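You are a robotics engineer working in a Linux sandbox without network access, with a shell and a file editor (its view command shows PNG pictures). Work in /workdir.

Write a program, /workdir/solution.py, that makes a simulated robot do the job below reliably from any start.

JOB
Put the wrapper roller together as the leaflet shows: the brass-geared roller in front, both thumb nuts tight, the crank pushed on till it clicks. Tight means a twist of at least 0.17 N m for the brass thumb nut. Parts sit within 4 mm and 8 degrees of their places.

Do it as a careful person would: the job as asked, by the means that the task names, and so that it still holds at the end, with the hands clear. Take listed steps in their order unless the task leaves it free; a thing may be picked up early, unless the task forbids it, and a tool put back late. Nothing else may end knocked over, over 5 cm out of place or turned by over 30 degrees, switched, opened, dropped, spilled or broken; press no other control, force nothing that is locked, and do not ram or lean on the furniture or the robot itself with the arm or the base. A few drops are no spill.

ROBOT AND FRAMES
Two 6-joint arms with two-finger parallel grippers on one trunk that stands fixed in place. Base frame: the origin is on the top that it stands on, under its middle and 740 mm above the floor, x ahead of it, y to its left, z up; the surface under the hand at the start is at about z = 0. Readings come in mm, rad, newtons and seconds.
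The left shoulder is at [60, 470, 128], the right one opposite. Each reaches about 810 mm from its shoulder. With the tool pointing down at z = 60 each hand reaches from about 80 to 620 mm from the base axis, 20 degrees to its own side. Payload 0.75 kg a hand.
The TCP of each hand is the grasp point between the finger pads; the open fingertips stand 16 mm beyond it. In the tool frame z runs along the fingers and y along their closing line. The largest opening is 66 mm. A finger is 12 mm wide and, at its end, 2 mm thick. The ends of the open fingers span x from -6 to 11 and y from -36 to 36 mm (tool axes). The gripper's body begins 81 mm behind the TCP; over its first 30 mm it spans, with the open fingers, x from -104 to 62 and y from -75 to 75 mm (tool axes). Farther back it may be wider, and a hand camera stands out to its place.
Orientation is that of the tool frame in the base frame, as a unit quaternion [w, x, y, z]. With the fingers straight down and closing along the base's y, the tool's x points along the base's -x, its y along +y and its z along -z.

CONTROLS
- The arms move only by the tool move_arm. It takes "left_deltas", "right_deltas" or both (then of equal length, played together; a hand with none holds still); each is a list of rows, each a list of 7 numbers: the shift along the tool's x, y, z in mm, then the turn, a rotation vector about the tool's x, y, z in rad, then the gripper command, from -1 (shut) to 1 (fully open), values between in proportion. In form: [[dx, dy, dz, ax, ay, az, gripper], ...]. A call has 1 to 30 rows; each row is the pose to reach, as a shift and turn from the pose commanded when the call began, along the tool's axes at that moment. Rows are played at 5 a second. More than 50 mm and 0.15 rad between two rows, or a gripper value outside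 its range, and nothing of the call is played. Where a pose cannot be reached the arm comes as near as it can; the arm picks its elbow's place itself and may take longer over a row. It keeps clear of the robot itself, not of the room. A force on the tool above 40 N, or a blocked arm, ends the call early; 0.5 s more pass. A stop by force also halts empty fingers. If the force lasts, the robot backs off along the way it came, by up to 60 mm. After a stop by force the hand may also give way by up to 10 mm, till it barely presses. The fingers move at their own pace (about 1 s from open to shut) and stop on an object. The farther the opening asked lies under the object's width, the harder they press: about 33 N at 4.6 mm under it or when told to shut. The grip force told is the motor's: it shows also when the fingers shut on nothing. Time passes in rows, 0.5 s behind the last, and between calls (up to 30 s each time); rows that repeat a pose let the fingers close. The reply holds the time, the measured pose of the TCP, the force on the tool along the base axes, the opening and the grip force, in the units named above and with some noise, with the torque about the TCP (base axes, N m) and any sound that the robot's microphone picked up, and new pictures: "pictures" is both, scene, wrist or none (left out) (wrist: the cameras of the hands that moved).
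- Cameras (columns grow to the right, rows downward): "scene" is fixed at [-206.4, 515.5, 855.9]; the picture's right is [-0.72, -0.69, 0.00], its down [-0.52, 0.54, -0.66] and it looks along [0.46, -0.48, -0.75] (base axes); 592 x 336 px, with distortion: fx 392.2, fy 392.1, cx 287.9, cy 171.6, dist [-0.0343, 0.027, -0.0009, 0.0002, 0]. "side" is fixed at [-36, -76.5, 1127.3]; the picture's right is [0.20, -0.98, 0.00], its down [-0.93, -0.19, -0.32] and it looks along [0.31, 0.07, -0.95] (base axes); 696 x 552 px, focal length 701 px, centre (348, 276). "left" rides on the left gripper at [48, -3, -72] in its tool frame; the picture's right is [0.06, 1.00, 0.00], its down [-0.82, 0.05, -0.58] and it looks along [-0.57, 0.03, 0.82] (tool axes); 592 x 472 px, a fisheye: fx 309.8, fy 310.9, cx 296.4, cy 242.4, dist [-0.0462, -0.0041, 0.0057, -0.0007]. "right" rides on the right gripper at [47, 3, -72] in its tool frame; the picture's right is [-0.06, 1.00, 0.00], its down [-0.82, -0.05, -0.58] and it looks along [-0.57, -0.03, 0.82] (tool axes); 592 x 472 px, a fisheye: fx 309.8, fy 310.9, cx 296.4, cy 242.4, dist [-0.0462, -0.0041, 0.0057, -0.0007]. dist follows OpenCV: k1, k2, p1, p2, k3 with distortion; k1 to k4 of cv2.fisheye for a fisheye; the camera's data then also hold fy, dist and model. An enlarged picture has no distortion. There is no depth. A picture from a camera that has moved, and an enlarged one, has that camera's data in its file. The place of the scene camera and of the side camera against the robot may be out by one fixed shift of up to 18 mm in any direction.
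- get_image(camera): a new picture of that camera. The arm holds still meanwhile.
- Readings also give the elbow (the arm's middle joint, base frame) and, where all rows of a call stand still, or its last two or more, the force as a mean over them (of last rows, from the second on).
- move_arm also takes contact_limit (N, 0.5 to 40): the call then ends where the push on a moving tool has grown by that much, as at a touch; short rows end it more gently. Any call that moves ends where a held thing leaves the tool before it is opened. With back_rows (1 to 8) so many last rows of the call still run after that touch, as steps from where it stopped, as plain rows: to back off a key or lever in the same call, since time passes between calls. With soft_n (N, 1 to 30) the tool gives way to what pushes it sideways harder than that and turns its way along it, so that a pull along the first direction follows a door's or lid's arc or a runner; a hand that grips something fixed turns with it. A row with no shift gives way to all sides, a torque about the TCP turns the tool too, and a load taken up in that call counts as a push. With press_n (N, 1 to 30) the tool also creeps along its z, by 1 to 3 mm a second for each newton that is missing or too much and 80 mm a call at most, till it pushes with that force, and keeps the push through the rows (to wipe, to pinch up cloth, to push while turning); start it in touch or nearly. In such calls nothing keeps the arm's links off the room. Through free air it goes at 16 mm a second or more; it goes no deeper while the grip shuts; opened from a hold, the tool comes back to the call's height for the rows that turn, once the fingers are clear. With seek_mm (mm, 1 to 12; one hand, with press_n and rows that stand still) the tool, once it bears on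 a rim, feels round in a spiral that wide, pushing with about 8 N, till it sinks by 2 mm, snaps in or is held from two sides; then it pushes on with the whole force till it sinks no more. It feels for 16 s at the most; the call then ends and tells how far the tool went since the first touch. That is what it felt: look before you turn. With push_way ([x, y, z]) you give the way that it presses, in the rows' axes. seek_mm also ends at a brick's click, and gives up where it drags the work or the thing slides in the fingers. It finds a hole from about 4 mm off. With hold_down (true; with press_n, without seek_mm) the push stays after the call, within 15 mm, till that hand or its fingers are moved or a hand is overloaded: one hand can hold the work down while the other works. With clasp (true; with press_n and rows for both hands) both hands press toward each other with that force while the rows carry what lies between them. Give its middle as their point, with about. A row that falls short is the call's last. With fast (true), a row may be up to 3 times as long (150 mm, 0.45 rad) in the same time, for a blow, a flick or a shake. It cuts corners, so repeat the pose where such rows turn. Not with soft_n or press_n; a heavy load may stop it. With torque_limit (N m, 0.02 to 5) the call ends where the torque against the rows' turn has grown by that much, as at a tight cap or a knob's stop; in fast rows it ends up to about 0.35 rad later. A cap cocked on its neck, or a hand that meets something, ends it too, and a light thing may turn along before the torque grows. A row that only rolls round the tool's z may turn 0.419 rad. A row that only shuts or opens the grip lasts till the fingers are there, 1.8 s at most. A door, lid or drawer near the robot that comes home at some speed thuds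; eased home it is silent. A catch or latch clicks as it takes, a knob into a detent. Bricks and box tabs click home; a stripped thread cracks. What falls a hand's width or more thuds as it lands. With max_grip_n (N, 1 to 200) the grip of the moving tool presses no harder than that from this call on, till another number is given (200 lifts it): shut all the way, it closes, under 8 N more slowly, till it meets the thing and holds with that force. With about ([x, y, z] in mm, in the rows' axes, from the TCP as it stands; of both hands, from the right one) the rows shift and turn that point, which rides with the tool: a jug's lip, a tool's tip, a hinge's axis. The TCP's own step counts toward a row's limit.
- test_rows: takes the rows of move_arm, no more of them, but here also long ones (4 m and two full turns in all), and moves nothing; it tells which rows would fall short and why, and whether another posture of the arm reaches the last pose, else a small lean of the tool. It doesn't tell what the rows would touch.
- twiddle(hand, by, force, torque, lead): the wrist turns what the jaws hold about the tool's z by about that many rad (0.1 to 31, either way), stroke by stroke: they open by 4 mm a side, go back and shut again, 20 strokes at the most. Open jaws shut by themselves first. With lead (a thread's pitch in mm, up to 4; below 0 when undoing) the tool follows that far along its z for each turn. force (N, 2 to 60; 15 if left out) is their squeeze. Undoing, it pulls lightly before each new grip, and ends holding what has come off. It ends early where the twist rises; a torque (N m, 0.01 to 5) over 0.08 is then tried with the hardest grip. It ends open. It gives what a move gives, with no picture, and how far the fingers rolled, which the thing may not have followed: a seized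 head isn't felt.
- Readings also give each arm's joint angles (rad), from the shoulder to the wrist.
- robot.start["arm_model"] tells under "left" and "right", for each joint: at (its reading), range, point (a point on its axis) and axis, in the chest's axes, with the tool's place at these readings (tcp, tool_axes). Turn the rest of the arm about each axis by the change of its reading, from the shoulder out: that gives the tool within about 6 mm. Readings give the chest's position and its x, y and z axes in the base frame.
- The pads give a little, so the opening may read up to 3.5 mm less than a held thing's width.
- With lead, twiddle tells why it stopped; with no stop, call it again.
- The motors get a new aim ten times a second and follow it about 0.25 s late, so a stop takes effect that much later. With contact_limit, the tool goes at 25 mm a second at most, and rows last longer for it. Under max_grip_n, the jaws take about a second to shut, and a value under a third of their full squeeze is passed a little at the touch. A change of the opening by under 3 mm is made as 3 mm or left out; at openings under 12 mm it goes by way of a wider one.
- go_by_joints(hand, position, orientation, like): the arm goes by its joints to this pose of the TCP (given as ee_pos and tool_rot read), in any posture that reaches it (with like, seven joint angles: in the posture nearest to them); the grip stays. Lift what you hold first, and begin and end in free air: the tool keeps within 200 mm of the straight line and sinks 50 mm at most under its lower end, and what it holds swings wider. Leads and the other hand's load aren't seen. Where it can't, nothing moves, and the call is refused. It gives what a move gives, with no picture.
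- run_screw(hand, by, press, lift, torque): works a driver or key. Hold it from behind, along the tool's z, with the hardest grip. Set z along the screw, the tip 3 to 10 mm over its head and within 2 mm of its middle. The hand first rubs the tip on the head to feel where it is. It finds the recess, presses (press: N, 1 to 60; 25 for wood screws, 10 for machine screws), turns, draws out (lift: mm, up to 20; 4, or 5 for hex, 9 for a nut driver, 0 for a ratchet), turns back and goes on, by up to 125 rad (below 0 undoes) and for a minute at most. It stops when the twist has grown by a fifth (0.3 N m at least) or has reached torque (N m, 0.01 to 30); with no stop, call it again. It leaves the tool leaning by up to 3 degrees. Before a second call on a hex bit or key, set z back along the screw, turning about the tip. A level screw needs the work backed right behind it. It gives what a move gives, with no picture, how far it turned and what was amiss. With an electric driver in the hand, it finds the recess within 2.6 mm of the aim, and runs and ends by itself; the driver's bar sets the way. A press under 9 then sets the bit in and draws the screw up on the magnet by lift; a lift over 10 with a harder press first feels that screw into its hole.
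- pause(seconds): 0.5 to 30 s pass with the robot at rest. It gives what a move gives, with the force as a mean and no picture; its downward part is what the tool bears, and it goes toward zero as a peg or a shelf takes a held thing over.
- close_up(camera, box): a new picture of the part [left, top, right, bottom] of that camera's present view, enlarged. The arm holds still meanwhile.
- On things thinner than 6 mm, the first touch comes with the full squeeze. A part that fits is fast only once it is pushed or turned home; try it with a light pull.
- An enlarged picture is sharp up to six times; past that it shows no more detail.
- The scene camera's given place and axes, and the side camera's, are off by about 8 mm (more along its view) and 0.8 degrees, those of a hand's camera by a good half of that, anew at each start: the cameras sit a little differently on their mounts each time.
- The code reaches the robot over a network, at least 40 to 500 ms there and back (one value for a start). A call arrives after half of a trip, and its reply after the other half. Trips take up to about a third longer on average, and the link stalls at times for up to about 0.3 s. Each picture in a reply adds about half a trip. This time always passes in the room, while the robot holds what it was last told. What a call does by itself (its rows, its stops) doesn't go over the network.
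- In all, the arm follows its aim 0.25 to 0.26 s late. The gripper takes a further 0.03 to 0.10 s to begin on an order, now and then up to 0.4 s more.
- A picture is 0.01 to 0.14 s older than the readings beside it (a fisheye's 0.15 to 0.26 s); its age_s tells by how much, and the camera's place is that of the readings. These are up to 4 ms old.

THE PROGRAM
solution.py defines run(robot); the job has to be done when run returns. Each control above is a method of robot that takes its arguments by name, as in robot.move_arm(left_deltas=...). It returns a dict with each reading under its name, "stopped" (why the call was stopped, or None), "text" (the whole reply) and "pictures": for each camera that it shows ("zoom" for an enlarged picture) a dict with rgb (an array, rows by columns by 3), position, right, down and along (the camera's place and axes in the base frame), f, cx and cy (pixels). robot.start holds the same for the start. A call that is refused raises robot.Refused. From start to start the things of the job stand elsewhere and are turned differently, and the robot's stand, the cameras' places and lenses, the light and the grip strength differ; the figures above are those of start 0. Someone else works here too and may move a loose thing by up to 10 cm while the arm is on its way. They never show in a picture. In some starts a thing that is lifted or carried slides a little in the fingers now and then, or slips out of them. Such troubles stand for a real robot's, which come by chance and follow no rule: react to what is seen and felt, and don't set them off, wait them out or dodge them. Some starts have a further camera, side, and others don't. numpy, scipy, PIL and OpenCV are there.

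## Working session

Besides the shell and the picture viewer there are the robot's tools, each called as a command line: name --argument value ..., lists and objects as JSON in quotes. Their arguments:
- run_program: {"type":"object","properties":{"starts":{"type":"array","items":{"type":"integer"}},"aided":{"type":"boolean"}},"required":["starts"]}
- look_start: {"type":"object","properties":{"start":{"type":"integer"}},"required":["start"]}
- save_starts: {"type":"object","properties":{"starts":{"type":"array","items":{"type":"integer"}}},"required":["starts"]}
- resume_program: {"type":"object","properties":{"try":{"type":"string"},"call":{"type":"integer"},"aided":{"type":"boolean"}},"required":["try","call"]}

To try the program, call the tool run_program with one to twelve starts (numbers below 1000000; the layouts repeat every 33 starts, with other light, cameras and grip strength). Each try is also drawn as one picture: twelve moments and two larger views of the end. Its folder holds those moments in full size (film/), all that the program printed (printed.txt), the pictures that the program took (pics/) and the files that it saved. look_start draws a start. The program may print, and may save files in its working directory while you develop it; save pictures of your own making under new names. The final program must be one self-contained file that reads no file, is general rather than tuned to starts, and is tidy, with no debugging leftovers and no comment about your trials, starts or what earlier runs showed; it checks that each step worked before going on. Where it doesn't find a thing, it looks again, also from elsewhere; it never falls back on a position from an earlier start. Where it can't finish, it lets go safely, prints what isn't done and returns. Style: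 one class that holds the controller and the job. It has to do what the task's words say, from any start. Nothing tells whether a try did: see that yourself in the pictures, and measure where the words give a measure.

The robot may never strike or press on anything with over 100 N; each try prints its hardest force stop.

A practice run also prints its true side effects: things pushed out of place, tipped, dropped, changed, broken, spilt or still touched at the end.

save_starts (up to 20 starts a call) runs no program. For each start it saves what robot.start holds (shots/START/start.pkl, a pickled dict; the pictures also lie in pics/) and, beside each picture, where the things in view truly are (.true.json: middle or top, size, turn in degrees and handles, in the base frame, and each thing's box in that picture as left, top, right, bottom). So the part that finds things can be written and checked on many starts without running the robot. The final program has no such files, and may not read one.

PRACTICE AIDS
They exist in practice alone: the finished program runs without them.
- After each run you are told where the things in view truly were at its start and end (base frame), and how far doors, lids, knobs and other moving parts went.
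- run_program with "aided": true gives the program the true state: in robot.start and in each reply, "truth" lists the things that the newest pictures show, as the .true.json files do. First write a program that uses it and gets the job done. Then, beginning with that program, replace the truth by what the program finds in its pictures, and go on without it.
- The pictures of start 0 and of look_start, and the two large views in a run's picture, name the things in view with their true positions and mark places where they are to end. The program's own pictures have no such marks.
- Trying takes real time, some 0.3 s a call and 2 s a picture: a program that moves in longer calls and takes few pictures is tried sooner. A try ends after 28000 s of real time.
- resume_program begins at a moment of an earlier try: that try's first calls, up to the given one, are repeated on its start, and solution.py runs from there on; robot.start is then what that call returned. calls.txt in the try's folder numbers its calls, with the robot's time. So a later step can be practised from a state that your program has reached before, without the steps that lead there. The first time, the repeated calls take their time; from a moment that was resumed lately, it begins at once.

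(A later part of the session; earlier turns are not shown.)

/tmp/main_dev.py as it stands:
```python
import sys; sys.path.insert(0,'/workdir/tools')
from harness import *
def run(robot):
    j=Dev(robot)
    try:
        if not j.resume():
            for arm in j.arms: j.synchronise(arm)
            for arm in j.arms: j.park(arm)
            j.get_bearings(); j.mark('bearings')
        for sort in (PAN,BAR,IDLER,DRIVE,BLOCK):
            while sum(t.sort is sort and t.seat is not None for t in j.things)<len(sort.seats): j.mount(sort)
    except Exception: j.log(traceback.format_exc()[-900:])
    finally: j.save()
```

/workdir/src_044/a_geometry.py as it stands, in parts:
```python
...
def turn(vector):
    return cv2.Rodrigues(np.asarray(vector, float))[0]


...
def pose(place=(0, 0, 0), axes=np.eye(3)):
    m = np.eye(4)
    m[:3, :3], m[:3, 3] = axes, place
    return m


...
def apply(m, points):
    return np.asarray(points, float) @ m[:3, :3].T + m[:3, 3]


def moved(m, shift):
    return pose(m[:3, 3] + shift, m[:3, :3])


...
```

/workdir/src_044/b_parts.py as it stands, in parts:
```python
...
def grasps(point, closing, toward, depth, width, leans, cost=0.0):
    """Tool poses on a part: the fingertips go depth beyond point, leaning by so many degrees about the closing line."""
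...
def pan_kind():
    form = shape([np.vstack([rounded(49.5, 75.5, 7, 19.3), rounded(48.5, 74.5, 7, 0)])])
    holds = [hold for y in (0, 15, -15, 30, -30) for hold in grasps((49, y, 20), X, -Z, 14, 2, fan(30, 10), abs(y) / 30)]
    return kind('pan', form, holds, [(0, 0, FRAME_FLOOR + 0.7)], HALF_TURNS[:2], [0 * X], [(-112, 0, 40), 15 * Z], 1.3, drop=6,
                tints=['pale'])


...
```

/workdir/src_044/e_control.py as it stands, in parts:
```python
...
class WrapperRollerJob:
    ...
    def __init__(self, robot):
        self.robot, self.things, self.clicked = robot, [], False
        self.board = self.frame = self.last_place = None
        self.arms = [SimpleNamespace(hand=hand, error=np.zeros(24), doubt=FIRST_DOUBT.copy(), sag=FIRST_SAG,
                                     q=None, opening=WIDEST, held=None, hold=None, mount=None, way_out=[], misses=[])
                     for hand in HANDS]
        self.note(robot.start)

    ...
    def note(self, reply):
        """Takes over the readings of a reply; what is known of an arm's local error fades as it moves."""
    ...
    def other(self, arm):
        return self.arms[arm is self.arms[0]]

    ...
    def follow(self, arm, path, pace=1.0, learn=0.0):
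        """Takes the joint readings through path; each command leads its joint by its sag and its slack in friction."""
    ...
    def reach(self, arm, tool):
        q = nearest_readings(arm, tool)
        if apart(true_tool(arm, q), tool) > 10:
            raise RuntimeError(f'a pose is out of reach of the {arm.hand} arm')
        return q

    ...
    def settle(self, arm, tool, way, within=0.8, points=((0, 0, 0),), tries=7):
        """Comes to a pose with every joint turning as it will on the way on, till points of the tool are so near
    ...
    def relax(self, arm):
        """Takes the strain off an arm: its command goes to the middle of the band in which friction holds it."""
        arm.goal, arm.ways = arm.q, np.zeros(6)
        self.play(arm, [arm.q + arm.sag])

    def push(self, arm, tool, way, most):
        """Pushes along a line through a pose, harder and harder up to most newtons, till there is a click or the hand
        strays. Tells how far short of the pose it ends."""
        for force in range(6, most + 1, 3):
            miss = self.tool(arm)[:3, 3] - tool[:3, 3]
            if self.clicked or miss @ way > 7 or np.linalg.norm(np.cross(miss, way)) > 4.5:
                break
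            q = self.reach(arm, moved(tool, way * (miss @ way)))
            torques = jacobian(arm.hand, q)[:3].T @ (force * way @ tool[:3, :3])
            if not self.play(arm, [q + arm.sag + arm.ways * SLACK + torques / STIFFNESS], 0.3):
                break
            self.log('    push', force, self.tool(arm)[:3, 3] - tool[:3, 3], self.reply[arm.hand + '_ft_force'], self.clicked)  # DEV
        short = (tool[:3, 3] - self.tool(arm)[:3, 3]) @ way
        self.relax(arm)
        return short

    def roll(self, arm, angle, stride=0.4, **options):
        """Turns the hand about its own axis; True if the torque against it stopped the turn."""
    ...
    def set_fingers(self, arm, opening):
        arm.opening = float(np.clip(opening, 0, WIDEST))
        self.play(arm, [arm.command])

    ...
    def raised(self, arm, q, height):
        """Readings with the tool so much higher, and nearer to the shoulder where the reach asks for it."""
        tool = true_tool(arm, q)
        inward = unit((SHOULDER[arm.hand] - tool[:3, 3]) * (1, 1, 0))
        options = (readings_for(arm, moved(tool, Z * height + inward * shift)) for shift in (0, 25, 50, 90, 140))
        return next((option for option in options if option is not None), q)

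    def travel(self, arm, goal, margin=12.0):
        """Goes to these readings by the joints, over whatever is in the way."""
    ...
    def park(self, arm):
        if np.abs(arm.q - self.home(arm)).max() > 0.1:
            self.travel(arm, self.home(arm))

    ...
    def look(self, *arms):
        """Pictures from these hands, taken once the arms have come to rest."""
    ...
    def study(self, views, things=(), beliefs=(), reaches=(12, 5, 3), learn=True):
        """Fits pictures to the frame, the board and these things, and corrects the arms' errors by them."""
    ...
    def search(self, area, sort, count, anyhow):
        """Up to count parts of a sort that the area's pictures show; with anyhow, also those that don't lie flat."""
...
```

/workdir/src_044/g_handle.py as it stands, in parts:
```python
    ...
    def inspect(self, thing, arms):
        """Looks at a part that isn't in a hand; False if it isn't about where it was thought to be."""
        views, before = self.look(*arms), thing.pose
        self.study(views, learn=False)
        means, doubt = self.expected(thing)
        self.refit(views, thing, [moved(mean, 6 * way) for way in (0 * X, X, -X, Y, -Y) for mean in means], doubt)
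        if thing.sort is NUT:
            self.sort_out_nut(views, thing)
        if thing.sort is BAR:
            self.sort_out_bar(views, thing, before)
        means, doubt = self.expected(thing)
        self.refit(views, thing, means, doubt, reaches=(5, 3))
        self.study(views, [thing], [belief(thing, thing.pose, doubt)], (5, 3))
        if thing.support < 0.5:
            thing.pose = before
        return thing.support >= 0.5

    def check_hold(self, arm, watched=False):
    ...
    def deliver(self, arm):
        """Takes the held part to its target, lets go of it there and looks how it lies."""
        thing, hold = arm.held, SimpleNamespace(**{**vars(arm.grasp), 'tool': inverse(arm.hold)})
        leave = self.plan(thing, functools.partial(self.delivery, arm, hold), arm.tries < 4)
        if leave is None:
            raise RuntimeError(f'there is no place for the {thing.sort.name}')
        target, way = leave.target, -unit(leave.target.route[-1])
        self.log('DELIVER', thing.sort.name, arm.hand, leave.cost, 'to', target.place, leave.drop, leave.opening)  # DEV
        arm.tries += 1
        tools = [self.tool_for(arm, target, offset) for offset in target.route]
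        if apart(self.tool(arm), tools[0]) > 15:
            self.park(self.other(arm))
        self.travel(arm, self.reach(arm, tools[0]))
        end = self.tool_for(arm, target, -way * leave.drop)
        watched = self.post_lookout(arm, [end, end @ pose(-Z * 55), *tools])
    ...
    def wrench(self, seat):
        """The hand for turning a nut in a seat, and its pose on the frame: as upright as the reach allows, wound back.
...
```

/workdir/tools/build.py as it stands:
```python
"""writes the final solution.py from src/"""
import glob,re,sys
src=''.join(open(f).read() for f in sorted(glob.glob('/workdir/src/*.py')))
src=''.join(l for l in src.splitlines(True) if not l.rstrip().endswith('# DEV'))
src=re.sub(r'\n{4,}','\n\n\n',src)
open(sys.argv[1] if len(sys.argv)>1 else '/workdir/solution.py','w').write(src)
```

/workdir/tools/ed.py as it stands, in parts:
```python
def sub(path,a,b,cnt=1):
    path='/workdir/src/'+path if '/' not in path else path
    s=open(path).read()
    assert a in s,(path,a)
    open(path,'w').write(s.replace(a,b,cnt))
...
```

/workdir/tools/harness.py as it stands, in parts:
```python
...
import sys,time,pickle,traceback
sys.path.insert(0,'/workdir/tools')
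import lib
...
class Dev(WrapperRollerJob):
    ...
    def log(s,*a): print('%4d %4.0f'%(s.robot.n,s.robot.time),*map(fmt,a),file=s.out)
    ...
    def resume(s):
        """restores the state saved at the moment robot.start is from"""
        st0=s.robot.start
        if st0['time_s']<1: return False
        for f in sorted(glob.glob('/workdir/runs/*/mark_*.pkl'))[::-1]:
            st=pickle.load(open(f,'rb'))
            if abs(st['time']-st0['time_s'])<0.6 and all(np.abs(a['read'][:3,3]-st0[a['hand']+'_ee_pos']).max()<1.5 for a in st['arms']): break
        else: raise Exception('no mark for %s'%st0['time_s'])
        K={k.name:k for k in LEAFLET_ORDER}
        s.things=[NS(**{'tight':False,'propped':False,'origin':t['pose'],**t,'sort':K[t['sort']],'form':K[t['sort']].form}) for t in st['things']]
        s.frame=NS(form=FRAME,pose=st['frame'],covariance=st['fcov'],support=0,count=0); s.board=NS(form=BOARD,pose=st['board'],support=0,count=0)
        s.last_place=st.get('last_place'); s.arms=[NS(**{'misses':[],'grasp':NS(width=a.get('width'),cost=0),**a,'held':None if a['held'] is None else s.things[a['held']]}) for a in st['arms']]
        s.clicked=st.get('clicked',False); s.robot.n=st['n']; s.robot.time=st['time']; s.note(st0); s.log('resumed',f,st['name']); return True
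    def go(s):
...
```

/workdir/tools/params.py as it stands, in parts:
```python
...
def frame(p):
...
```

```bash
cd /workdir && cat > /tmp/e.py <<'EOF'
import sys; sys.path.insert(0,'/workdir/tools')
from ed import *
sub('b_parts.py',"grasps((49, y, 20), X, -Z, 14, 2,","grasps((49, y, 20), X, -Z, 13, 2,")
sub('e_control.py',"np.linalg.norm(np.cross(miss, way)) > 4.5","np.linalg.norm(np.cross(miss, way)) > 6")
sub('e_control.py',"self.robot, self.things, self.clicked = robot, [], False","self.robot, self.things, self.missed, self.clicked = robot, [], [], False")
sub('g_handle.py','''        """Looks at a part that isn't in a hand; False if it isn't about where it was thought to be."""
        views, before = self.look(*arms), thing.pose
''','''        """Looks at a part that isn't in a hand; False if it isn't about where it was thought to be.

        Less of its outline has to show where it was missed before and a search has found it all the same."""
        views, before, centre = self.look(*arms), thing.pose, apply(thing.pose, thing.form.centre)
        enough = 0.3 if any(np.linalg.norm(centre - place) < 10 for place in self.missed) else 0.5
''')
sub('g_handle.py','''        if thing.support < 0.5:
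            thing.pose = before
        return thing.support >= 0.5
''','''        if thing.support < enough:
            thing.pose = before
            self.missed.append(centre)
        return thing.support >= enough
''')
sub('g_handle.py','''        """Takes the held part to its target, lets go of it there and looks how it lies."""
''','''        """Takes the held part to its target, lets go of it there and looks how it lies.

        A part that twice wouldn't go in is taken to be the other way round, if it looks the same like that."""
        if arm.tries == 2:
            arm.hold = arm.hold @ arm.held.sort.twins[-1]
''')
sub('/workdir/tools/harness.py',"s.last_place=st.get('last_place');","s.last_place=st.get('last_place'); s.missed=[];")
sub('/workdir/tools/harness.py',"for a in st['arms']]\n        s.clicked","for a in st['arms']]\n        s.clicked")
EOF
python3 /tmp/e.py; cat tools/main_dev.py; for r in 205 225 230; do grep -n "MARK step guard" runs/044_start$r/log.txt | head -1; grep "roll 0.60\|  nut [01]" runs/044_start$r/log.txt | cut -c1-130; done; grep -n "MARK" runs/044_start229/log.txt | tail -14 | head -8; grep -n MARK runs/044_start227/log.txt | sed -n 6,9p
```

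```text
import sys; sys.path.insert(0,'/workdir/tools')
from harness import *
def run(robot): Dev(robot).go()
464: 516  953 MARK step guard
 413  746     roll 0.60 [1.56 -90.40 157.71] -2.17 21.60 -0.25 stopped in row 5 (right hand): the torque grew by the amount
 419  754   nut 0.89 0.05 -0.35 0.32 T[-153, -59, 17] yaw 14 tilt 0 T[0, -90, 142] yaw 175 tilt 0 frame [415.0, 14.0] -90
 510  946     roll 0.60 [-0.59 90.22 157.00] 2.26 21.60 -0.23 stopped in row 4 (left hand): the torque grew by the amount 
 516  953   nut 0.87 -0.16 -0.31 0.41 T[0, 90, 142] yaw 156 tilt 0 T[0, -90, 142] yaw 175 tilt 0 frame [415.0, 14.0] -90
463: 509 1034 MARK step guard
 411  809     roll 0.60 [-0.60 -90.78 157.80] -1.98 21.60 -0.23 stopped in row 6 (right hand): the torque grew by the amount
 417  818   nut 0.84 -0.46 -0.63 0.01 T[-145, -24, 17] yaw 128 tilt 0 T[0, -90, 142] yaw 57 tilt 0 frame [415.0, 14.0] -90
 503 1025     roll 0.60 [-0.56 91.92 155.72] 2.45 21.80 -0.11 stopped in row 3 (left hand): the torque grew by the amount 
 509 1034   nut 0.85 -0.30 0.11 0.48 T[0, 90, 142] yaw -119 tilt 0 T[0, -90, 142] yaw 57 tilt 0 frame [415.0, 14.0] -90
513: 540  895 MARK step guard
 442  715     roll 0.60 [0.88 -90.86 156.90] -2.21 21.60 -0.12 stopped in row 4 (right hand): the torque grew by the amount
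 448  722   nut 0.81 -0.48 0.02 0.10 T[-140, -85, 17] yaw -90 tilt 0 T[0, -90, 142] yaw 33 tilt 0 frame [415.0, 14.0] -90
 534  888     roll 0.60 [0.17 91.94 155.35] 2.18 21.80 -0.23 stopped in row 5 (left hand): the torque grew by the amount 
 540  895   nut 0.87 0.35 0.33 0.57 T[0, 90, 142] yaw -100 tilt 0 T[0, -90, 142] yaw 33 tilt 0 frame [415.0, 14.0] -90
566: 639 1096 MARK step guard
576: 652 1127 MARK step guard
599: 690 1186 MARK step guard
632: 697 1198 MARK step guard
641: 706 1229 MARK step guard
652: 724 1264 MARK step guard
663: 739 1286 MARK step guard
675: 757 1307 MARK step guard
185: 148  218 MARK step bar
218: 180  253 MARK step idler
225: 188  274 MARK step idler
243: 194  282 MARK step idler
```

```bash
cd /workdir && cat > tools/main_twist.py <<'EOF'
import sys; sys.path.insert(0,'/workdir/tools')
from harness import *
def run(robot):
    s=Dev(robot); s.resume()
    for stud in NUT.seats:
        seat=moved(stud,-Z*THREAD); arm,hold=s.wrench(seat)
        s.park(s.other(arm)); arm.opening=46
        s.travel(arm,s.reach(arm,s.frame.pose@hold@pose(-Z*15))); s.study(s.look(arm))
        tool=s.frame.pose@hold
        s.settle(arm,tool,tool[:3,2],1.0,tries=5); s.relax(arm)
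        def tq(): return -np.dot(s.reply[arm.hand+'_ft_torque'],arm.read[:3,2])
        def yaw():
            s.robot.get_image(camera=arm.hand)
            n=[t for t in s.robot.truth if 'nut' in t['name'].split()]
            return min(n,key=lambda t:abs(t['centre'][1]-tool[1,3]))['yaw']
        def creep(n,tag,d=0.02):
            out=[]; y0=yaw(); q0=arm.q[5]
            for k in range(n):
                s.roll(arm,d); s.note(s.robot.pause(seconds=0.5)); y=yaw() if tag!='free' else y0
                out.append('%.2f/%.2f/%d'%(tq(),abs(arm.command[5]-arm.sag[5]-arm.q[5])*8.5,(y-y0+180)%360-180))
                if abs((y-y0+180)%360-180)>=6 or abs(tq())>0.5: break
            s.log('TW',arm.hand,tag,' '.join(out))
        creep(5,'free')
        s.set_fingers(arm,0); creep(16,'grip')
        s.set_fingers(arm,38); s.relax(arm)
        s.follow(arm,[s.raised(arm,arm.q,15),s.raised(arm,arm.q,50)],0.4)
EOF
cp tools/main_twist.py solution.py
```

```text
(no output)
```

resume_program --try "044_start225" --call 509 --aided true

```text
start 225: the program ran to its end; ended at 1200 s after 134 calls; force stops 0; side effects: none; picture: runs/045_start225/film.png
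truly, at the start (base frame, mm): steel flour pan middle [235.0, 303.0, 18.0], turned -14.0 degrees; white wiper bar middle [515.0, -290.0, 23.0], turned -90.0 degrees; drive roller middle [490.0, 281.0, 25.0], turned 0.0 degrees; blue bearing block middle [278.0, 27.0, 23.0], turned -101.0 degrees; white wiper bar middle [470.0, -290.0, 23.0], turned -90.0 degrees; idler roller middle [420.0, 292.0, 25.0], turned 0.0 degrees; blue bearing block middle [148.0, -40.0, 15.0], turned -18.0 degrees; yellow hopper middle [247.0, -344.0, 30.0], turned 3.0 degrees; grey gear guard middle [375.0, -195.0, 58.0], turned -90.0 degrees; brass thumb nut middle [270.0, -24.0, 17.0], turned 128.0 degrees; brass thumb nut middle [289.0, -206.0, 17.0], turned 5.0 degrees; crank middle [400.0, -317.0, 19.0], turned 0.0 degrees; red roller frame middle [415.0, 14.0, 77.0], turned -90.0 degrees; green drying board middle [385.0, 0.0, 11.0], turned -90.0 degrees; wrapper roller leaflet middle [637.0, 0.0, 133.0], turned -90.0 degrees
truly, at the end (base frame, mm): steel flour pan middle [413.0, 0.0, 31.0], turned 90.0 degrees; white wiper bar middle [376.0, -1.0, 105.0], turned -90.0 degrees; drive roller middle [399.0, -6.0, 98.0], turned 0.0 degrees; blue bearing block middle [415.0, -89.0, 118.0], turned -90.0 degrees; white wiper bar middle [452.0, -2.0, 105.0], turned -90.0 degrees; idler roller middle [430.0, 5.0, 98.0], turned 180.0 degrees; blue bearing block middle [414.0, 91.0, 118.0], turned 90.0 degrees; yellow hopper middle [247.0, -344.0, 30.0], turned 3.0 degrees; grey gear guard middle [375.0, -195.0, 58.0], turned -90.0 degrees; brass thumb nut middle [415.0, 90.0, 142.0], turned -123.0 degrees; brass thumb nut middle [415.0, -90.0, 142.0], turned 51.0 degrees; crank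 middle [400.0, -317.0, 19.0], turned 0.0 degrees; red roller frame middle [415.0, 14.0, 77.0], turned -90.0 degrees; green drying board middle [385.0, 0.0, 11.0], turned -90.0 degrees; wrapper roller leaflet middle [637.0, 0.0, 133.0], turned -90.0 degrees
```

```bash
cd /workdir && grep " TW " runs/045_start225/log.txt | cut -c1-400
```

```text
 525 1055 TW left free 0.10/0.06/0 0.12/0.04/0 0.10/0.05/0 0.10/0.05/0 0.12/0.04/0
 575 1107 TW left grip 0.13/0.09/0 0.11/0.08/0 -0.01/0.01/0 0.06/0.09/0 0.17/0.07/0 0.17/0.09/0 0.23/0.11/0 0.23/0.12/0 0.31/0.11/-1 0.33/0.09/-1 0.28/0.14/-2 0.37/0.10/-2 0.32/0.14/-3 0.35/0.13/-3 0.31/0.09/-4 0.33/0.15/-4
 599 1151 TW right free 0.07/0.05/0 0.07/0.04/0 0.09/0.08/0 0.08/0.04/0 0.09/0.08/0
 640 1194 TW right grip 0.19/0.11/0 0.19/0.12/0 0.24/0.09/-1 0.24/0.10/-1 0.26/0.14/-1 0.30/0.14/-2 0.32/0.11/-3 0.32/0.14/-3 0.36/0.11/-4 0.30/0.13/-4 0.33/0.11/-5 0.30/0.13/-5 0.30/0.09/-6
```

```bash
cd /workdir && cat > /tmp/ny.py <<'EOF'
import glob,re,sys
for d in sorted(sum((glob.glob('runs/%s*'%a) for a in sys.argv[1:]),[])):
    first={}; last={}; z={}
    for l in open(d+'/log.txt'):
        if 'left at nut' in l or re.search(r'  nut [01]',l):
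            for m in re.finditer(r'T\[(-?\d+), (-?\d+), (\d+)\] yaw (-?\d+)',l):
                x,y,zz,yaw=map(int,m.groups())
                if abs(x)<4 and zz>140:
                    k=y>0
                    if zz>=147 and 'left at' in l: first[k]=yaw; z[k]=zz
                    last[k]=yaw
    print(d[5:].replace('_start',':'),*['%s%d'%('RL'[k],(first[k]-last[k]+180)%360-180) for k in first],end=' | ')
EOF
python3 /tmp/ny.py 041 043 044; cat > tools/main_twist.py <<'EOF'
import sys; sys.path.insert(0,'/workdir/tools')
from harness import *
def run(robot):
    s=Dev(robot); s.resume()
    for stud in NUT.seats:
        seat=moved(stud,-Z*THREAD); arm,hold=s.wrench(seat)
        s.park(s.other(arm)); arm.opening=46
        s.travel(arm,s.reach(arm,s.frame.pose@hold@pose(-Z*15))); s.study(s.look(arm))
        tool=s.frame.pose@hold@pose(axes=turn(Z*1.5))
        s.roll(arm,1.5)
        s.settle(arm,tool,tool[:3,2],1.0,tries=5); s.relax(arm)
        def tq(): return -np.dot(s.reply[arm.hand+'_ft_torque'],arm.read[:3,2])
        def yaw():
            s.robot.get_image(camera=arm.hand)
            n=[t for t in s.robot.truth if 'nut' in t['name'].split()]
            return min(n,key=lambda t:abs(t['centre'][1]-tool[1,3]))['yaw']
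        y0=yaw()
        def creep(n,tag,d=0.02):
            out=[]
            for k in range(n):
                s.roll(arm,d); t=[tq()]; s.note(s.robot.pause(seconds=0.5)); t.append(tq()); y=yaw() if tag!='free' else y0
                out.append('%.2f@%d'%(np.mean(t),(y-y0+180)%360-180))
                if abs(tq())>0.5: break
            s.log('TW',arm.hand,tag,' '.join(out))
        creep(4,'free',-0.05)
        s.set_fingers(arm,0); creep(14,'undo',-0.05); creep(20,'redo',0.05)
        s.set_fingers(arm,38); s.relax(arm)
        s.follow(arm,[s.raised(arm,arm.q,15),s.raised(arm,arm.q,50)],0.4)
EOF
cp tools/main_twist.py solution.py
```

```text
041:118 R65 L6 | 041:134 R7 L9 | 041:138 R22 L79 | 041:140 R10 L38 | 041:142 R13 L0 | 041:145 R11 L80 | 041:146 R34 L8 | 041:147 R23 L24 | 041:157 R66 L25 | 041:158 R11 L10 | 043:138 R10 L-57 | 043:145 R11 L10 | 043:148 R31 L23 | 043:149 R58 L7 | 043:150 R8 L15 | 043:152 R8 L9 | 043:153 R11 L8 | 043:154 R8 L10 | 043:155 R64 L6 | 043:175 R66 L28 | 044:198 R65 L12 | 044:199 R44 L33 | 044:201 R39 L5 | 044:205 R6 L5 | 044:210 R8 L-50 | 044:222 R60 L10 | 044:225 R9 L66 | 044:226 R6 L45 | 044:227 | 044:228 R10 L8 | 044:229 R10 L11 | 044:230 R9 L10 | 
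```

resume_program --try "044_start225" --call 509 --aided true

```text
start 225: the program ran to its end; ended at 1322 s after 247 calls; force stops 0; side effects: none; picture: runs/046_start225/film.png
truly, at the start (base frame, mm): steel flour pan middle [235.0, 303.0, 18.0], turned -14.0 degrees; white wiper bar middle [515.0, -290.0, 23.0], turned -90.0 degrees; drive roller middle [490.0, 281.0, 25.0], turned 0.0 degrees; blue bearing block middle [278.0, 27.0, 23.0], turned -101.0 degrees; white wiper bar middle [470.0, -290.0, 23.0], turned -90.0 degrees; idler roller middle [420.0, 292.0, 25.0], turned 0.0 degrees; blue bearing block middle [148.0, -40.0, 15.0], turned -18.0 degrees; yellow hopper middle [247.0, -344.0, 30.0], turned 3.0 degrees; grey gear guard middle [375.0, -195.0, 58.0], turned -90.0 degrees; brass thumb nut middle [270.0, -24.0, 17.0], turned 128.0 degrees; brass thumb nut middle [289.0, -206.0, 17.0], turned 5.0 degrees; crank middle [400.0, -317.0, 19.0], turned 0.0 degrees; red roller frame middle [415.0, 14.0, 77.0], turned -90.0 degrees; green drying board middle [385.0, 0.0, 11.0], turned -90.0 degrees; wrapper roller leaflet middle [637.0, 0.0, 133.0], turned -90.0 degrees
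truly, at the end (base frame, mm): steel flour pan middle [413.0, 0.0, 31.0], turned 90.0 degrees; white wiper bar middle [377.0, -1.0, 105.0], turned -90.0 degrees; drive roller middle [399.0, -6.0, 98.0], turned 0.0 degrees; blue bearing block middle [415.0, -89.0, 118.0], turned -90.0 degrees; white wiper bar middle [452.0, -3.0, 105.0], turned -90.0 degrees; idler roller middle [431.0, 5.0, 98.0], turned 180.0 degrees; blue bearing block middle [415.0, 91.0, 118.0], turned 90.0 degrees; yellow hopper middle [247.0, -344.0, 30.0], turned 3.0 degrees; grey gear guard middle [375.0, -195.0, 58.0], turned -90.0 degrees; brass thumb nut middle [415.0, 90.0, 142.0], turned -119.0 degrees; brass thumb nut middle [415.0, -90.0, 142.0], turned 54.0 degrees; crank middle [400.0, -317.0, 19.0], turned 0.0 degrees; red roller frame middle [415.0, 14.0, 77.0], turned -90.0 degrees; green drying board middle [385.0, 0.0, 11.0], turned -90.0 degrees; wrapper roller leaflet middle [637.0, 0.0, 133.0], turned -90.0 degrees
```

```bash
cd /workdir && grep " TW " runs/046_start225/log.txt | cut -c1-400
```

```text
 526 1058 TW left free -0.11@0 -0.09@0 -0.07@0 -0.10@0
 569 1104 TW left undo -0.31@0 -0.28@1 -0.26@1 -0.24@1 -0.19@2 -0.17@2 -0.12@2 -0.06@2 -0.16@2 -0.27@2 -0.38@3 -0.32@6 -0.26@8 -0.23@11
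 629 1168 TW left redo 0.22@11 0.25@10 0.31@8 0.32@7 0.33@5 0.41@3 0.42@2 0.41@1 0.36@1 0.32@0 0.13@0 0.18@0 0.16@0 0.14@0 0.23@0 0.30@0 0.29@0 0.25@0 0.13@0 0.26@0
 650 1205 TW right free -0.06@0 -0.08@0 -0.06@0 -0.07@0
 693 1251 TW right undo -0.32@2 -0.29@5 -0.21@7 -0.20@10 -0.16@13 -0.13@16 -0.14@19 -0.10@22 -0.11@26 -0.11@28 -0.10@31 -0.10@34 -0.07@37 -0.12@40
 753 1316 TW right redo 0.08@38 0.07@35 0.09@32 0.10@30 0.08@27 0.11@24 0.11@22 0.13@19 0.11@16 0.17@14 0.19@11 0.23@9 0.26@7 0.30@5 0.30@4 0.36@2 0.38@0 0.36@-2 0.36@-2 0.33@-3
```

```bash
cd /workdir; cp tools/main_dev.py solution.py
```

```text
(no output)
```

resume_program --try "044_start227" --call 180 --aided true

```text
start 227: the program ran to its end; ended at 1123 s after 533 calls; force stops 0; side effects: none; picture: runs/047_start227/film.png
truly, at the start (base frame, mm): steel flour pan middle [265.0, 388.0, 18.0], turned 75.0 degrees; white wiper bar middle [515.0, -290.0, 23.0], turned -90.0 degrees; drive roller middle [490.0, 281.0, 25.0], turned 0.0 degrees; blue bearing block middle [130.0, 10.0, 15.0], turned -173.0 degrees; white wiper bar middle [470.0, -290.0, 23.0], turned -90.0 degrees; idler roller middle [420.0, 292.0, 25.0], turned 0.0 degrees; blue bearing block middle [97.0, -102.0, 15.0], turned -62.0 degrees; yellow hopper middle [222.0, -381.0, 26.0], turned 109.0 degrees; grey gear guard middle [375.0, -195.0, 58.0], turned -90.0 degrees; brass thumb nut middle [260.0, -116.0, 17.0], turned 126.0 degrees; brass thumb nut middle [259.0, -159.0, 17.0], turned 95.0 degrees; crank middle [400.0, -317.0, 19.0], turned 0.0 degrees; red roller frame middle [415.0, 14.0, 77.0], turned -90.0 degrees; green drying board middle [385.0, 0.0, 11.0], turned -90.0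 degrees; wrapper roller leaflet middle [639.0, 13.0, 133.0], turned -90.0 degrees
truly, at the end (base frame, mm): steel flour pan middle [413.0, 2.0, 31.0], turned -90.0 degrees; white wiper bar middle [377.0, -1.0, 105.0], turned -90.0 degrees; drive roller middle [400.0, -2.0, 98.0], turned 180.0 degrees; blue bearing block middle [414.0, -91.0, 118.0], turned -90.0 degrees; white wiper bar middle [453.0, -1.0, 105.0], turned -90.0 degrees; idler roller middle [430.0, 7.0, 98.0], turned 180.0 degrees; blue bearing block middle [415.0, 91.0, 118.0], turned 90.0 degrees; yellow hopper middle [416.0, -1.0, 134.0], turned -90.0 degrees; grey gear guard middle [414.0, 114.0, 71.0], turned -90.0 degrees; brass thumb nut middle [415.0, -90.0, 142.0], turned 31.0 degrees; brass thumb nut middle [415.0, 90.0, 142.0], turned 85.0 degrees; crank middle [399.0, -144.0, 70.0], turned 179.0 degrees; delivery label middle [295.0, -650.0, 75.0], turned -90.0 degrees; label feeder middle [321.0, -650.0, 38.0], turned -90.0 degrees; prawn dumpling pack middle [125.0, -665.0, 20.0], turned -87.0 degrees; chicken dumpling pack middle [25.0, -665.0, 20.0], turned -87.0 degrees
[]
calls 713 pics 75 real 988 cpu 51
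```

resume_program --try "044_start229" --call 697 --aided true

```text
start 229: the program ran to its end; ended at 1534 s after 215 calls; force stops 0; side effects: none; picture: runs/048_start229/film.png
truly, at the start (base frame, mm): steel flour pan middle [244.0, 320.0, 18.0], turned -66.0 degrees; white wiper bar middle [515.0, -290.0, 23.0], turned -90.0 degrees; drive roller middle [490.0, 281.0, 25.0], turned 0.0 degrees; blue bearing block middle [134.0, -36.0, 15.0], turned 9.0 degrees; white wiper bar middle [470.0, -290.0, 23.0], turned -90.0 degrees; idler roller middle [420.0, 292.0, 25.0], turned 0.0 degrees; blue bearing block middle [128.0, -141.0, 15.0], turned -86.0 degrees; yellow hopper middle [213.0, -323.0, 26.0], turned -96.0 degrees; grey gear guard middle [375.0, -195.0, 58.0], turned -90.0 degrees; brass thumb nut middle [259.0, -101.0, 17.0], turned -14.0 degrees; brass thumb nut middle [275.0, -155.0, 17.0], turned -90.0 degrees; crank middle [400.0, -317.0, 19.0], turned 0.0 degrees; red roller frame middle [415.0, 14.0, 77.0], turned -90.0 degrees; green drying board middle [385.0, 0.0, 11.0], turned -90.0 degrees; wrapper roller leaflet middle [637.0, 0.0, 133.0], turned -90.0 degrees
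truly, at the end (base frame, mm): steel flour pan middle [414.0, 1.0, 31.0], turned 90.0 degrees; white wiper bar middle [377.0, 0.0, 105.0], turned -90.0 degrees; drive roller middle [399.0, -2.0, 98.0], turned 0.0 degrees; blue bearing block middle [415.0, 91.0, 118.0], turned -90.0 degrees; white wiper bar middle [453.0, 0.0, 105.0], turned -90.0 degrees; idler roller middle [430.0, 5.0, 98.0], turned 180.0 degrees; blue bearing block middle [415.0, -91.0, 118.0], turned -90.0 degrees; yellow hopper middle [416.0, 1.0, 134.0], turned 90.0 degrees; grey gear guard middle [416.0, 114.0, 71.0], turned -90.0 degrees; brass thumb nut middle [415.0, 90.0, 142.0], turned 5.0 degrees; brass thumb nut middle [415.0, -90.0, 142.0], turned 81.0 degrees; crank middle [399.0, -144.0, 70.0], turned 2.0 degrees; delivery label middle [295.0, -650.0, 75.0], turned -90.0 degrees; label feeder middle [321.0, -650.0, 38.0], turned -90.0 degrees; prawn dumpling pack middle [125.0, -665.0, 20.0], turned -87.0 degrees
[]
calls 912 pics 31 real 322 cpu 17
```

```bash
cd /workdir; tools/sumry 047 | cut -c1-250; tools/sumry 048 | cut -c1-250; grep "DELIVER\|PLAN" runs/048_start229/log.txt | cut -c1-110 | head -8; python3 tools/build.py /tmp/final.py; wc /tmp/final.py; awk 'length>125' /tmp/final.py | wc -l; awk 'length>120' /tmp/final.py | wc -l; grep -n "DEV\|self.log\|self.mark\|self.true\|self.snap\|self.trace\|self.keep" /tmp/final.py | head; python3 -c "import pyflakes" ; python3 -c "import pycodestyle"; python3 -c "import black"
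```

```text
== 047_start227: 185 idler is not where it was;
== 048_start229: 728 left hand was pushed aside;743 left hand was pushed aside;
 697 1198 PLAN guard [426.8 125.7 32.7 19.4 -10.1 -176.7] left 2.96 open 48 to [412.1 117.9 20.0 -3.5 -0.0 0.5
 710 1216 DELIVER guard left 3.39 to [412.3 118.4 20.0 -3.5 -0.0 0.6] 12 29
 730 1251 DELIVER guard left 3.25 to [413.1 119.1 20.0 -3.5 -0.0 0.6] 12 29
 745 1273 DELIVER guard left 7.92 to [412.3 118.9 20.0 -3.5 -0.0 0.5] 12 29
 789 1343 PLAN hopper [216.5 -321.8 4.3 -7.7 0.7 174.1] right 0.00 open 27 to [414.5 4.5 111.4 0.0 0.0 0.6] 0 
 802 1371 DELIVER hopper right 0.00 to [414.5 4.5 111.4 0.0 0.0 0.6] 0 17
 839 1423 PLAN crank [372.5 -271.9 19.3 0.2 -88.8 0.8] right 2.52 open 46 to [399.2 -100.0 98.0 0.2 -45.0 0.6]
 850 1444 DELIVER crank right 1.97 to [399.0 -99.8 98.0 0.2 -45.0 0.5] 0 36
  2006  13508 109201 /tmp/final.py
18
44Traceback (most recent call last):
  File "<string>", line 1, in <module>
    import pyflakes
ModuleNotFoundError: No module named 'pyflakes'
Traceback (most recent call last):
  File "<string>", line 1, in <module>
    import pycodestyle
ModuleNotFoundError: No module named 'pycodestyle'
Traceback (most recent call last):
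  File "<string>", line 1, in <module>
    import black
ModuleNotFoundError: No module named 'black'
```

```bash
cd /workdir && cat > tools/unused.py <<'EOF'
import ast,sys,re,collections
src=open(sys.argv[1]).read(); t=ast.parse(src)
loads=collections.Counter(); 
for n in ast.walk(t):
    if isinstance(n,ast.Name) and isinstance(n.ctx,ast.Load): loads[n.id]+=1
    if isinstance(n,ast.Attribute) and isinstance(n.ctx,ast.Load): loads[n.attr]+=1
    if isinstance(n,ast.Constant) and isinstance(n.value,str) and n.value.isidentifier(): loads[n.value]+=1
for n in ast.walk(t):
    if isinstance(n,ast.FunctionDef):
        if not loads[n.name] and n.name not in('__init__',): print('unused def',n.name)
        st={x.id for x in ast.walk(n) if isinstance(x,ast.Name) and isinstance(x.ctx,ast.Store)}|{a.arg for a in n.args.args}
        ld={x.id for x in ast.walk(n) if isinstance(x,ast.Name) and isinstance(x.ctx,ast.Load)}
        if st-ld-{'_'}: print('unused local',n.name,st-ld-{'_'})
    if isinstance(n,ast.Attribute) and isinstance(n.ctx,ast.Store) and not loads[n.attr]: print('unused attr',n.attr,n.lineno)
    if isinstance(n,ast.Call) and getattr(n.func,'id','') in('SimpleNamespace','dict'):
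        for k in n.keywords:
            if k.arg and not loads[k.arg]: print('unused field',k.arg,n.lineno)
for n in t.body:
    if isinstance(n,ast.Assign):
        for x in ast.walk(n):
            if isinstance(x,ast.Name) and isinstance(x.ctx,ast.Store) and not loads[x.id]: print('unused global',x.id)
    if isinstance(n,(ast.Import,ast.ImportFrom)):
        for a in n.names:
            if not loads[a.asname or a.name]: print('unused import',a.name)
EOF
python3 tools/unused.py /tmp/final.py; awk 'length>120{print FNR": "$0}' /tmp/final.py | cut -c1-170
```

```text
unused local reach {'self'}
unused local bodies {'self'}
unused local raised {'self'}
unused local calibrate_camera {'self'}
unused local viewpoint {'self'}
unused local access {'self'}
243:               box((0, 62), (-25, 25), (-115, -85)), prism([(0, -146), (-106, -146), (-106, -82), (-85, -84), (-55, -90), (0, -90)], (-24, 24)),
286:     holds = [SimpleNamespace(tool=flip @ hold.tool, width=hold.width, cost=hold.cost) for hold in holds for flip in alike]
291:                            rests=[moved(rest, -Z * lowest(form, rest)) for rest in rests], seats=[pose(seat) for seat in seats],
297:     holds = [hold for y in (0, 15, -15, 30, -30) for hold in grasps((49, y, 20), X, -Z, 13, 2, fan(30, 10), abs(y) / 30)]
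298:     return kind('pan', form, holds, [(0, 0, FRAME_FLOOR + 0.7)], HALF_TURNS[:2], [0 * X], [(-112, 0, 40), 15 * Z], 1.3, drop=6,
305:     holds += [hold for y in (0, 25, -25, 55, -55, 90, -90) for hold in grasps((4, y, 0), Z, -X, 6.5, 30, fan(30), 1 + abs(y) / 40)]
306:     return kind('bar', form, holds, [(BAR_X, -0.8, 105), (-BAR_X, -0.8, 105)], HALF_TURNS, [0 * X, 90 * Y], [40 * Z], 1.0,
311:     form = shape([barrel(1, [(-75.5, 14), (-74.5, 15), (74.5, 15), (75.5, 14)]), barrel(1, [(end, 5), (-75.5, 5)], sides=24),
333:     holds = [SimpleNamespace(tool=pose(11 * Z, turn(X * np.pi) @ turn(Y * lean * DEG)) @ pose(-9 * Z), width=23, cost=abs(lean) / 8)
347:     return kind('guard', form, holds, [(0, 115.5, FRAME_FLOOR)], HALF_TURNS[:1], [0 * X, -90 * X, 90 * X, 90 * Y, -90 * Y],
367:     holds = [hold for s in BOTH for y in (-6, -7.5) for hold in grasps((0, y, 0), Z, s * X, 6.5, 22, (15 * s, 20 * s, 25 * s))
372:     return kind('crank', form, holds, [(-ROLLER_X, -104, ROLLER_Z)], HALF_TURNS[:1], [-90 * Y, 90 * Y, -66 * X], [-26 * Y], 0.7,
626:     x, y = np.meshgrid((np.arange(0, columns, 4) + 0.5 - view.cx) / view.f, (np.arange(0, rows, 4) + 0.5 - view.cy) / view.fy)
637:     grid = np.stack(np.meshgrid(np.arange(low[0], high[0], CELL), np.arange(low[1], high[1], CELL), 0.0, indexing='ij'), -1)
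685:     solid = np.maximum.reduceat(hits @ sort.form.planes[:, :3].T + sort.form.planes[:, 3], sort.form.starts, axis=1).argmin(axis=1)
704:     """Where, shifted and turned from one of rests, a part's edges and colours suit the maps best, as (score, pose) pairs."""
748:     return sorted(found.values(), key=lambda one: -(one @ inverse(place))[2, :3] @ up), to_part @ spread((4, 4, 0.8), (1.2, 1.2, 6)) @ to_part.T
763:             points = apply(here, one.centre + np.vstack([(one.corners - one.centre) * share for share in (0, 0.35, 0.7)]))
910: SLIDES = [np.zeros(6)] + [s * np.array(slide) for slide in ((0, 0, 0, 0, 0.2, 0), (0, 0, 7, 0, 0, 0), (7, 0, 0, 0, 0, 0),
1102:             arm.aim, arm.command, arm.goal = arm.aim @ pose(axes=turn(Z * angle)), arm.command + change, arm.goal + change
1184:             arm.view = make_view(picture, carrier, arm.mount, hand_bodies(pose(), arm.gap)[:4] + [(RAIL, pose())] + blinds)
1194:             copies.append(SimpleNamespace(**{**vars(view), 'carrier': camera, 'mount': pose(), 'blinds': roots, 'shows': shows}))
1196:         fit(copies, fingers, [belief(camera, arm.mount, spread((2.3, 2.3, 5), 0.4))], reaches=(40, 25, 12, 6, 3), spacing=4)
1233:         """Where a picture shows the frame, and where the hand then is as seen from the frame; None if it doesn't show."""
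1253:             fit([view], [self.frame], [known, belief(self.frame, self.frame.pose, FRAME_LOST)], (20, 10, 5, 3), self.things)
1267:         beliefs = [belief(self.frame, place, FRAME_DOUBT), belief(self.board, place, spread((5, 5, 0.1), (0.04, 0.04, 1)))]
1312:             options = [self.candidate(views, NUT, place, instead_of=nut) for place in [nut.pose, *tumbled(NUT, nut.pose)]]
1379:         """Searches the pictures for all parts that aren't known; a lost sort may have fallen anyhow, even into a seat."""
1401:         if clearance(link_bodies(arm.hand, postures[0]), [body for body in obstacles if body is not own_foot(arm.hand)]) < 10:
1447:         """Free places for a part before the frame or beside where it lay; with go_on, those from which a hand could take
1474:                 targets.append(SimpleNamespace(seat=None, place=place, route=np.array([20 * Z]), drop=0, leads_on=leads_on,
1506:         refit(views, thing, [self.frame] + [other for other in self.things if other is not thing], starts, doubt, **options)
1553:         """Sends the other hand to where it best sees the held part at the last of these poses; False if there is no place."""
1555:         busy = [body for tool in tools for body in self.bodies(arm, tool, WIDEST) + link_bodies(arm.hand, nearest_readings(arm, tool))]
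1556:         screens = [SimpleNamespace(form=one, pose=there) for one, there in self.obstacles() + hand_bodies(tools[-1], arm.gap)]
1561:         for turned, lean, roll, distance in itertools.product((0, 25, -25, 50, -50), (25, 45, 65), (0, 140, -140), (260, 320, 380)):
1691:             miss = (apply(self.tool(arm), point) - apply(between(start, tool, min(gone / length, 1)), point)) @ sideways - aside
1706:         """Slides a held bar that stands in its slots to their middle; with its height known, its ends show that best."""
1716:         """Opens the fingers and draws them off the part; with shake, they first nudge it to and fro so that it drops in."""
1773:         """Whether pictures show a part in a seat about as well as anywhere near it; leaves it where they show it best."""
1817:         """Turns a nut that stands so far above its seat in long strokes till it is snug; True once it then stands a short
1821:             tool = moved(self.frame.pose @ hold, Z * max(0.6 * (rise - stroke), 0)) @ pose(axes=turn(Z * 0.12 * (stroke % 3)))
1844:         starts = [moved(place, Z * rise + shift) for shift in (0 * X, 2 * X, -2 * X, 2 * Y, -2 * Y) for rise in (0, THREAD)]
1941:         return [thing for thing in self.things if thing.sort in (NUT, CRANK) and thing.seat is not None and not thing.tight]
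```

```bash
cd /workdir && ls && python3 tools/build.py /tmp/built.py && wc -l /tmp/built.py && awk 'length>120' /tmp/built.py | wc -l && cat tools/build.py
```

```text
final_039.py
pics
runs
shots
solution.py
src
src_036
src_038
src_042
src_044
start0
tools
v
2006 /tmp/built.py
44
"""writes the final solution.py from src/"""
import glob,re,sys
src=''.join(open(f).read() for f in sorted(glob.glob('/workdir/src/*.py')))
src=''.join(l for l in src.splitlines(True) if not l.rstrip().endswith('# DEV'))
src=re.sub(r'\n{4,}','\n\n\n',src)
open(sys.argv[1] if len(sys.argv)>1 else '/workdir/solution.py','w').write(src)
```

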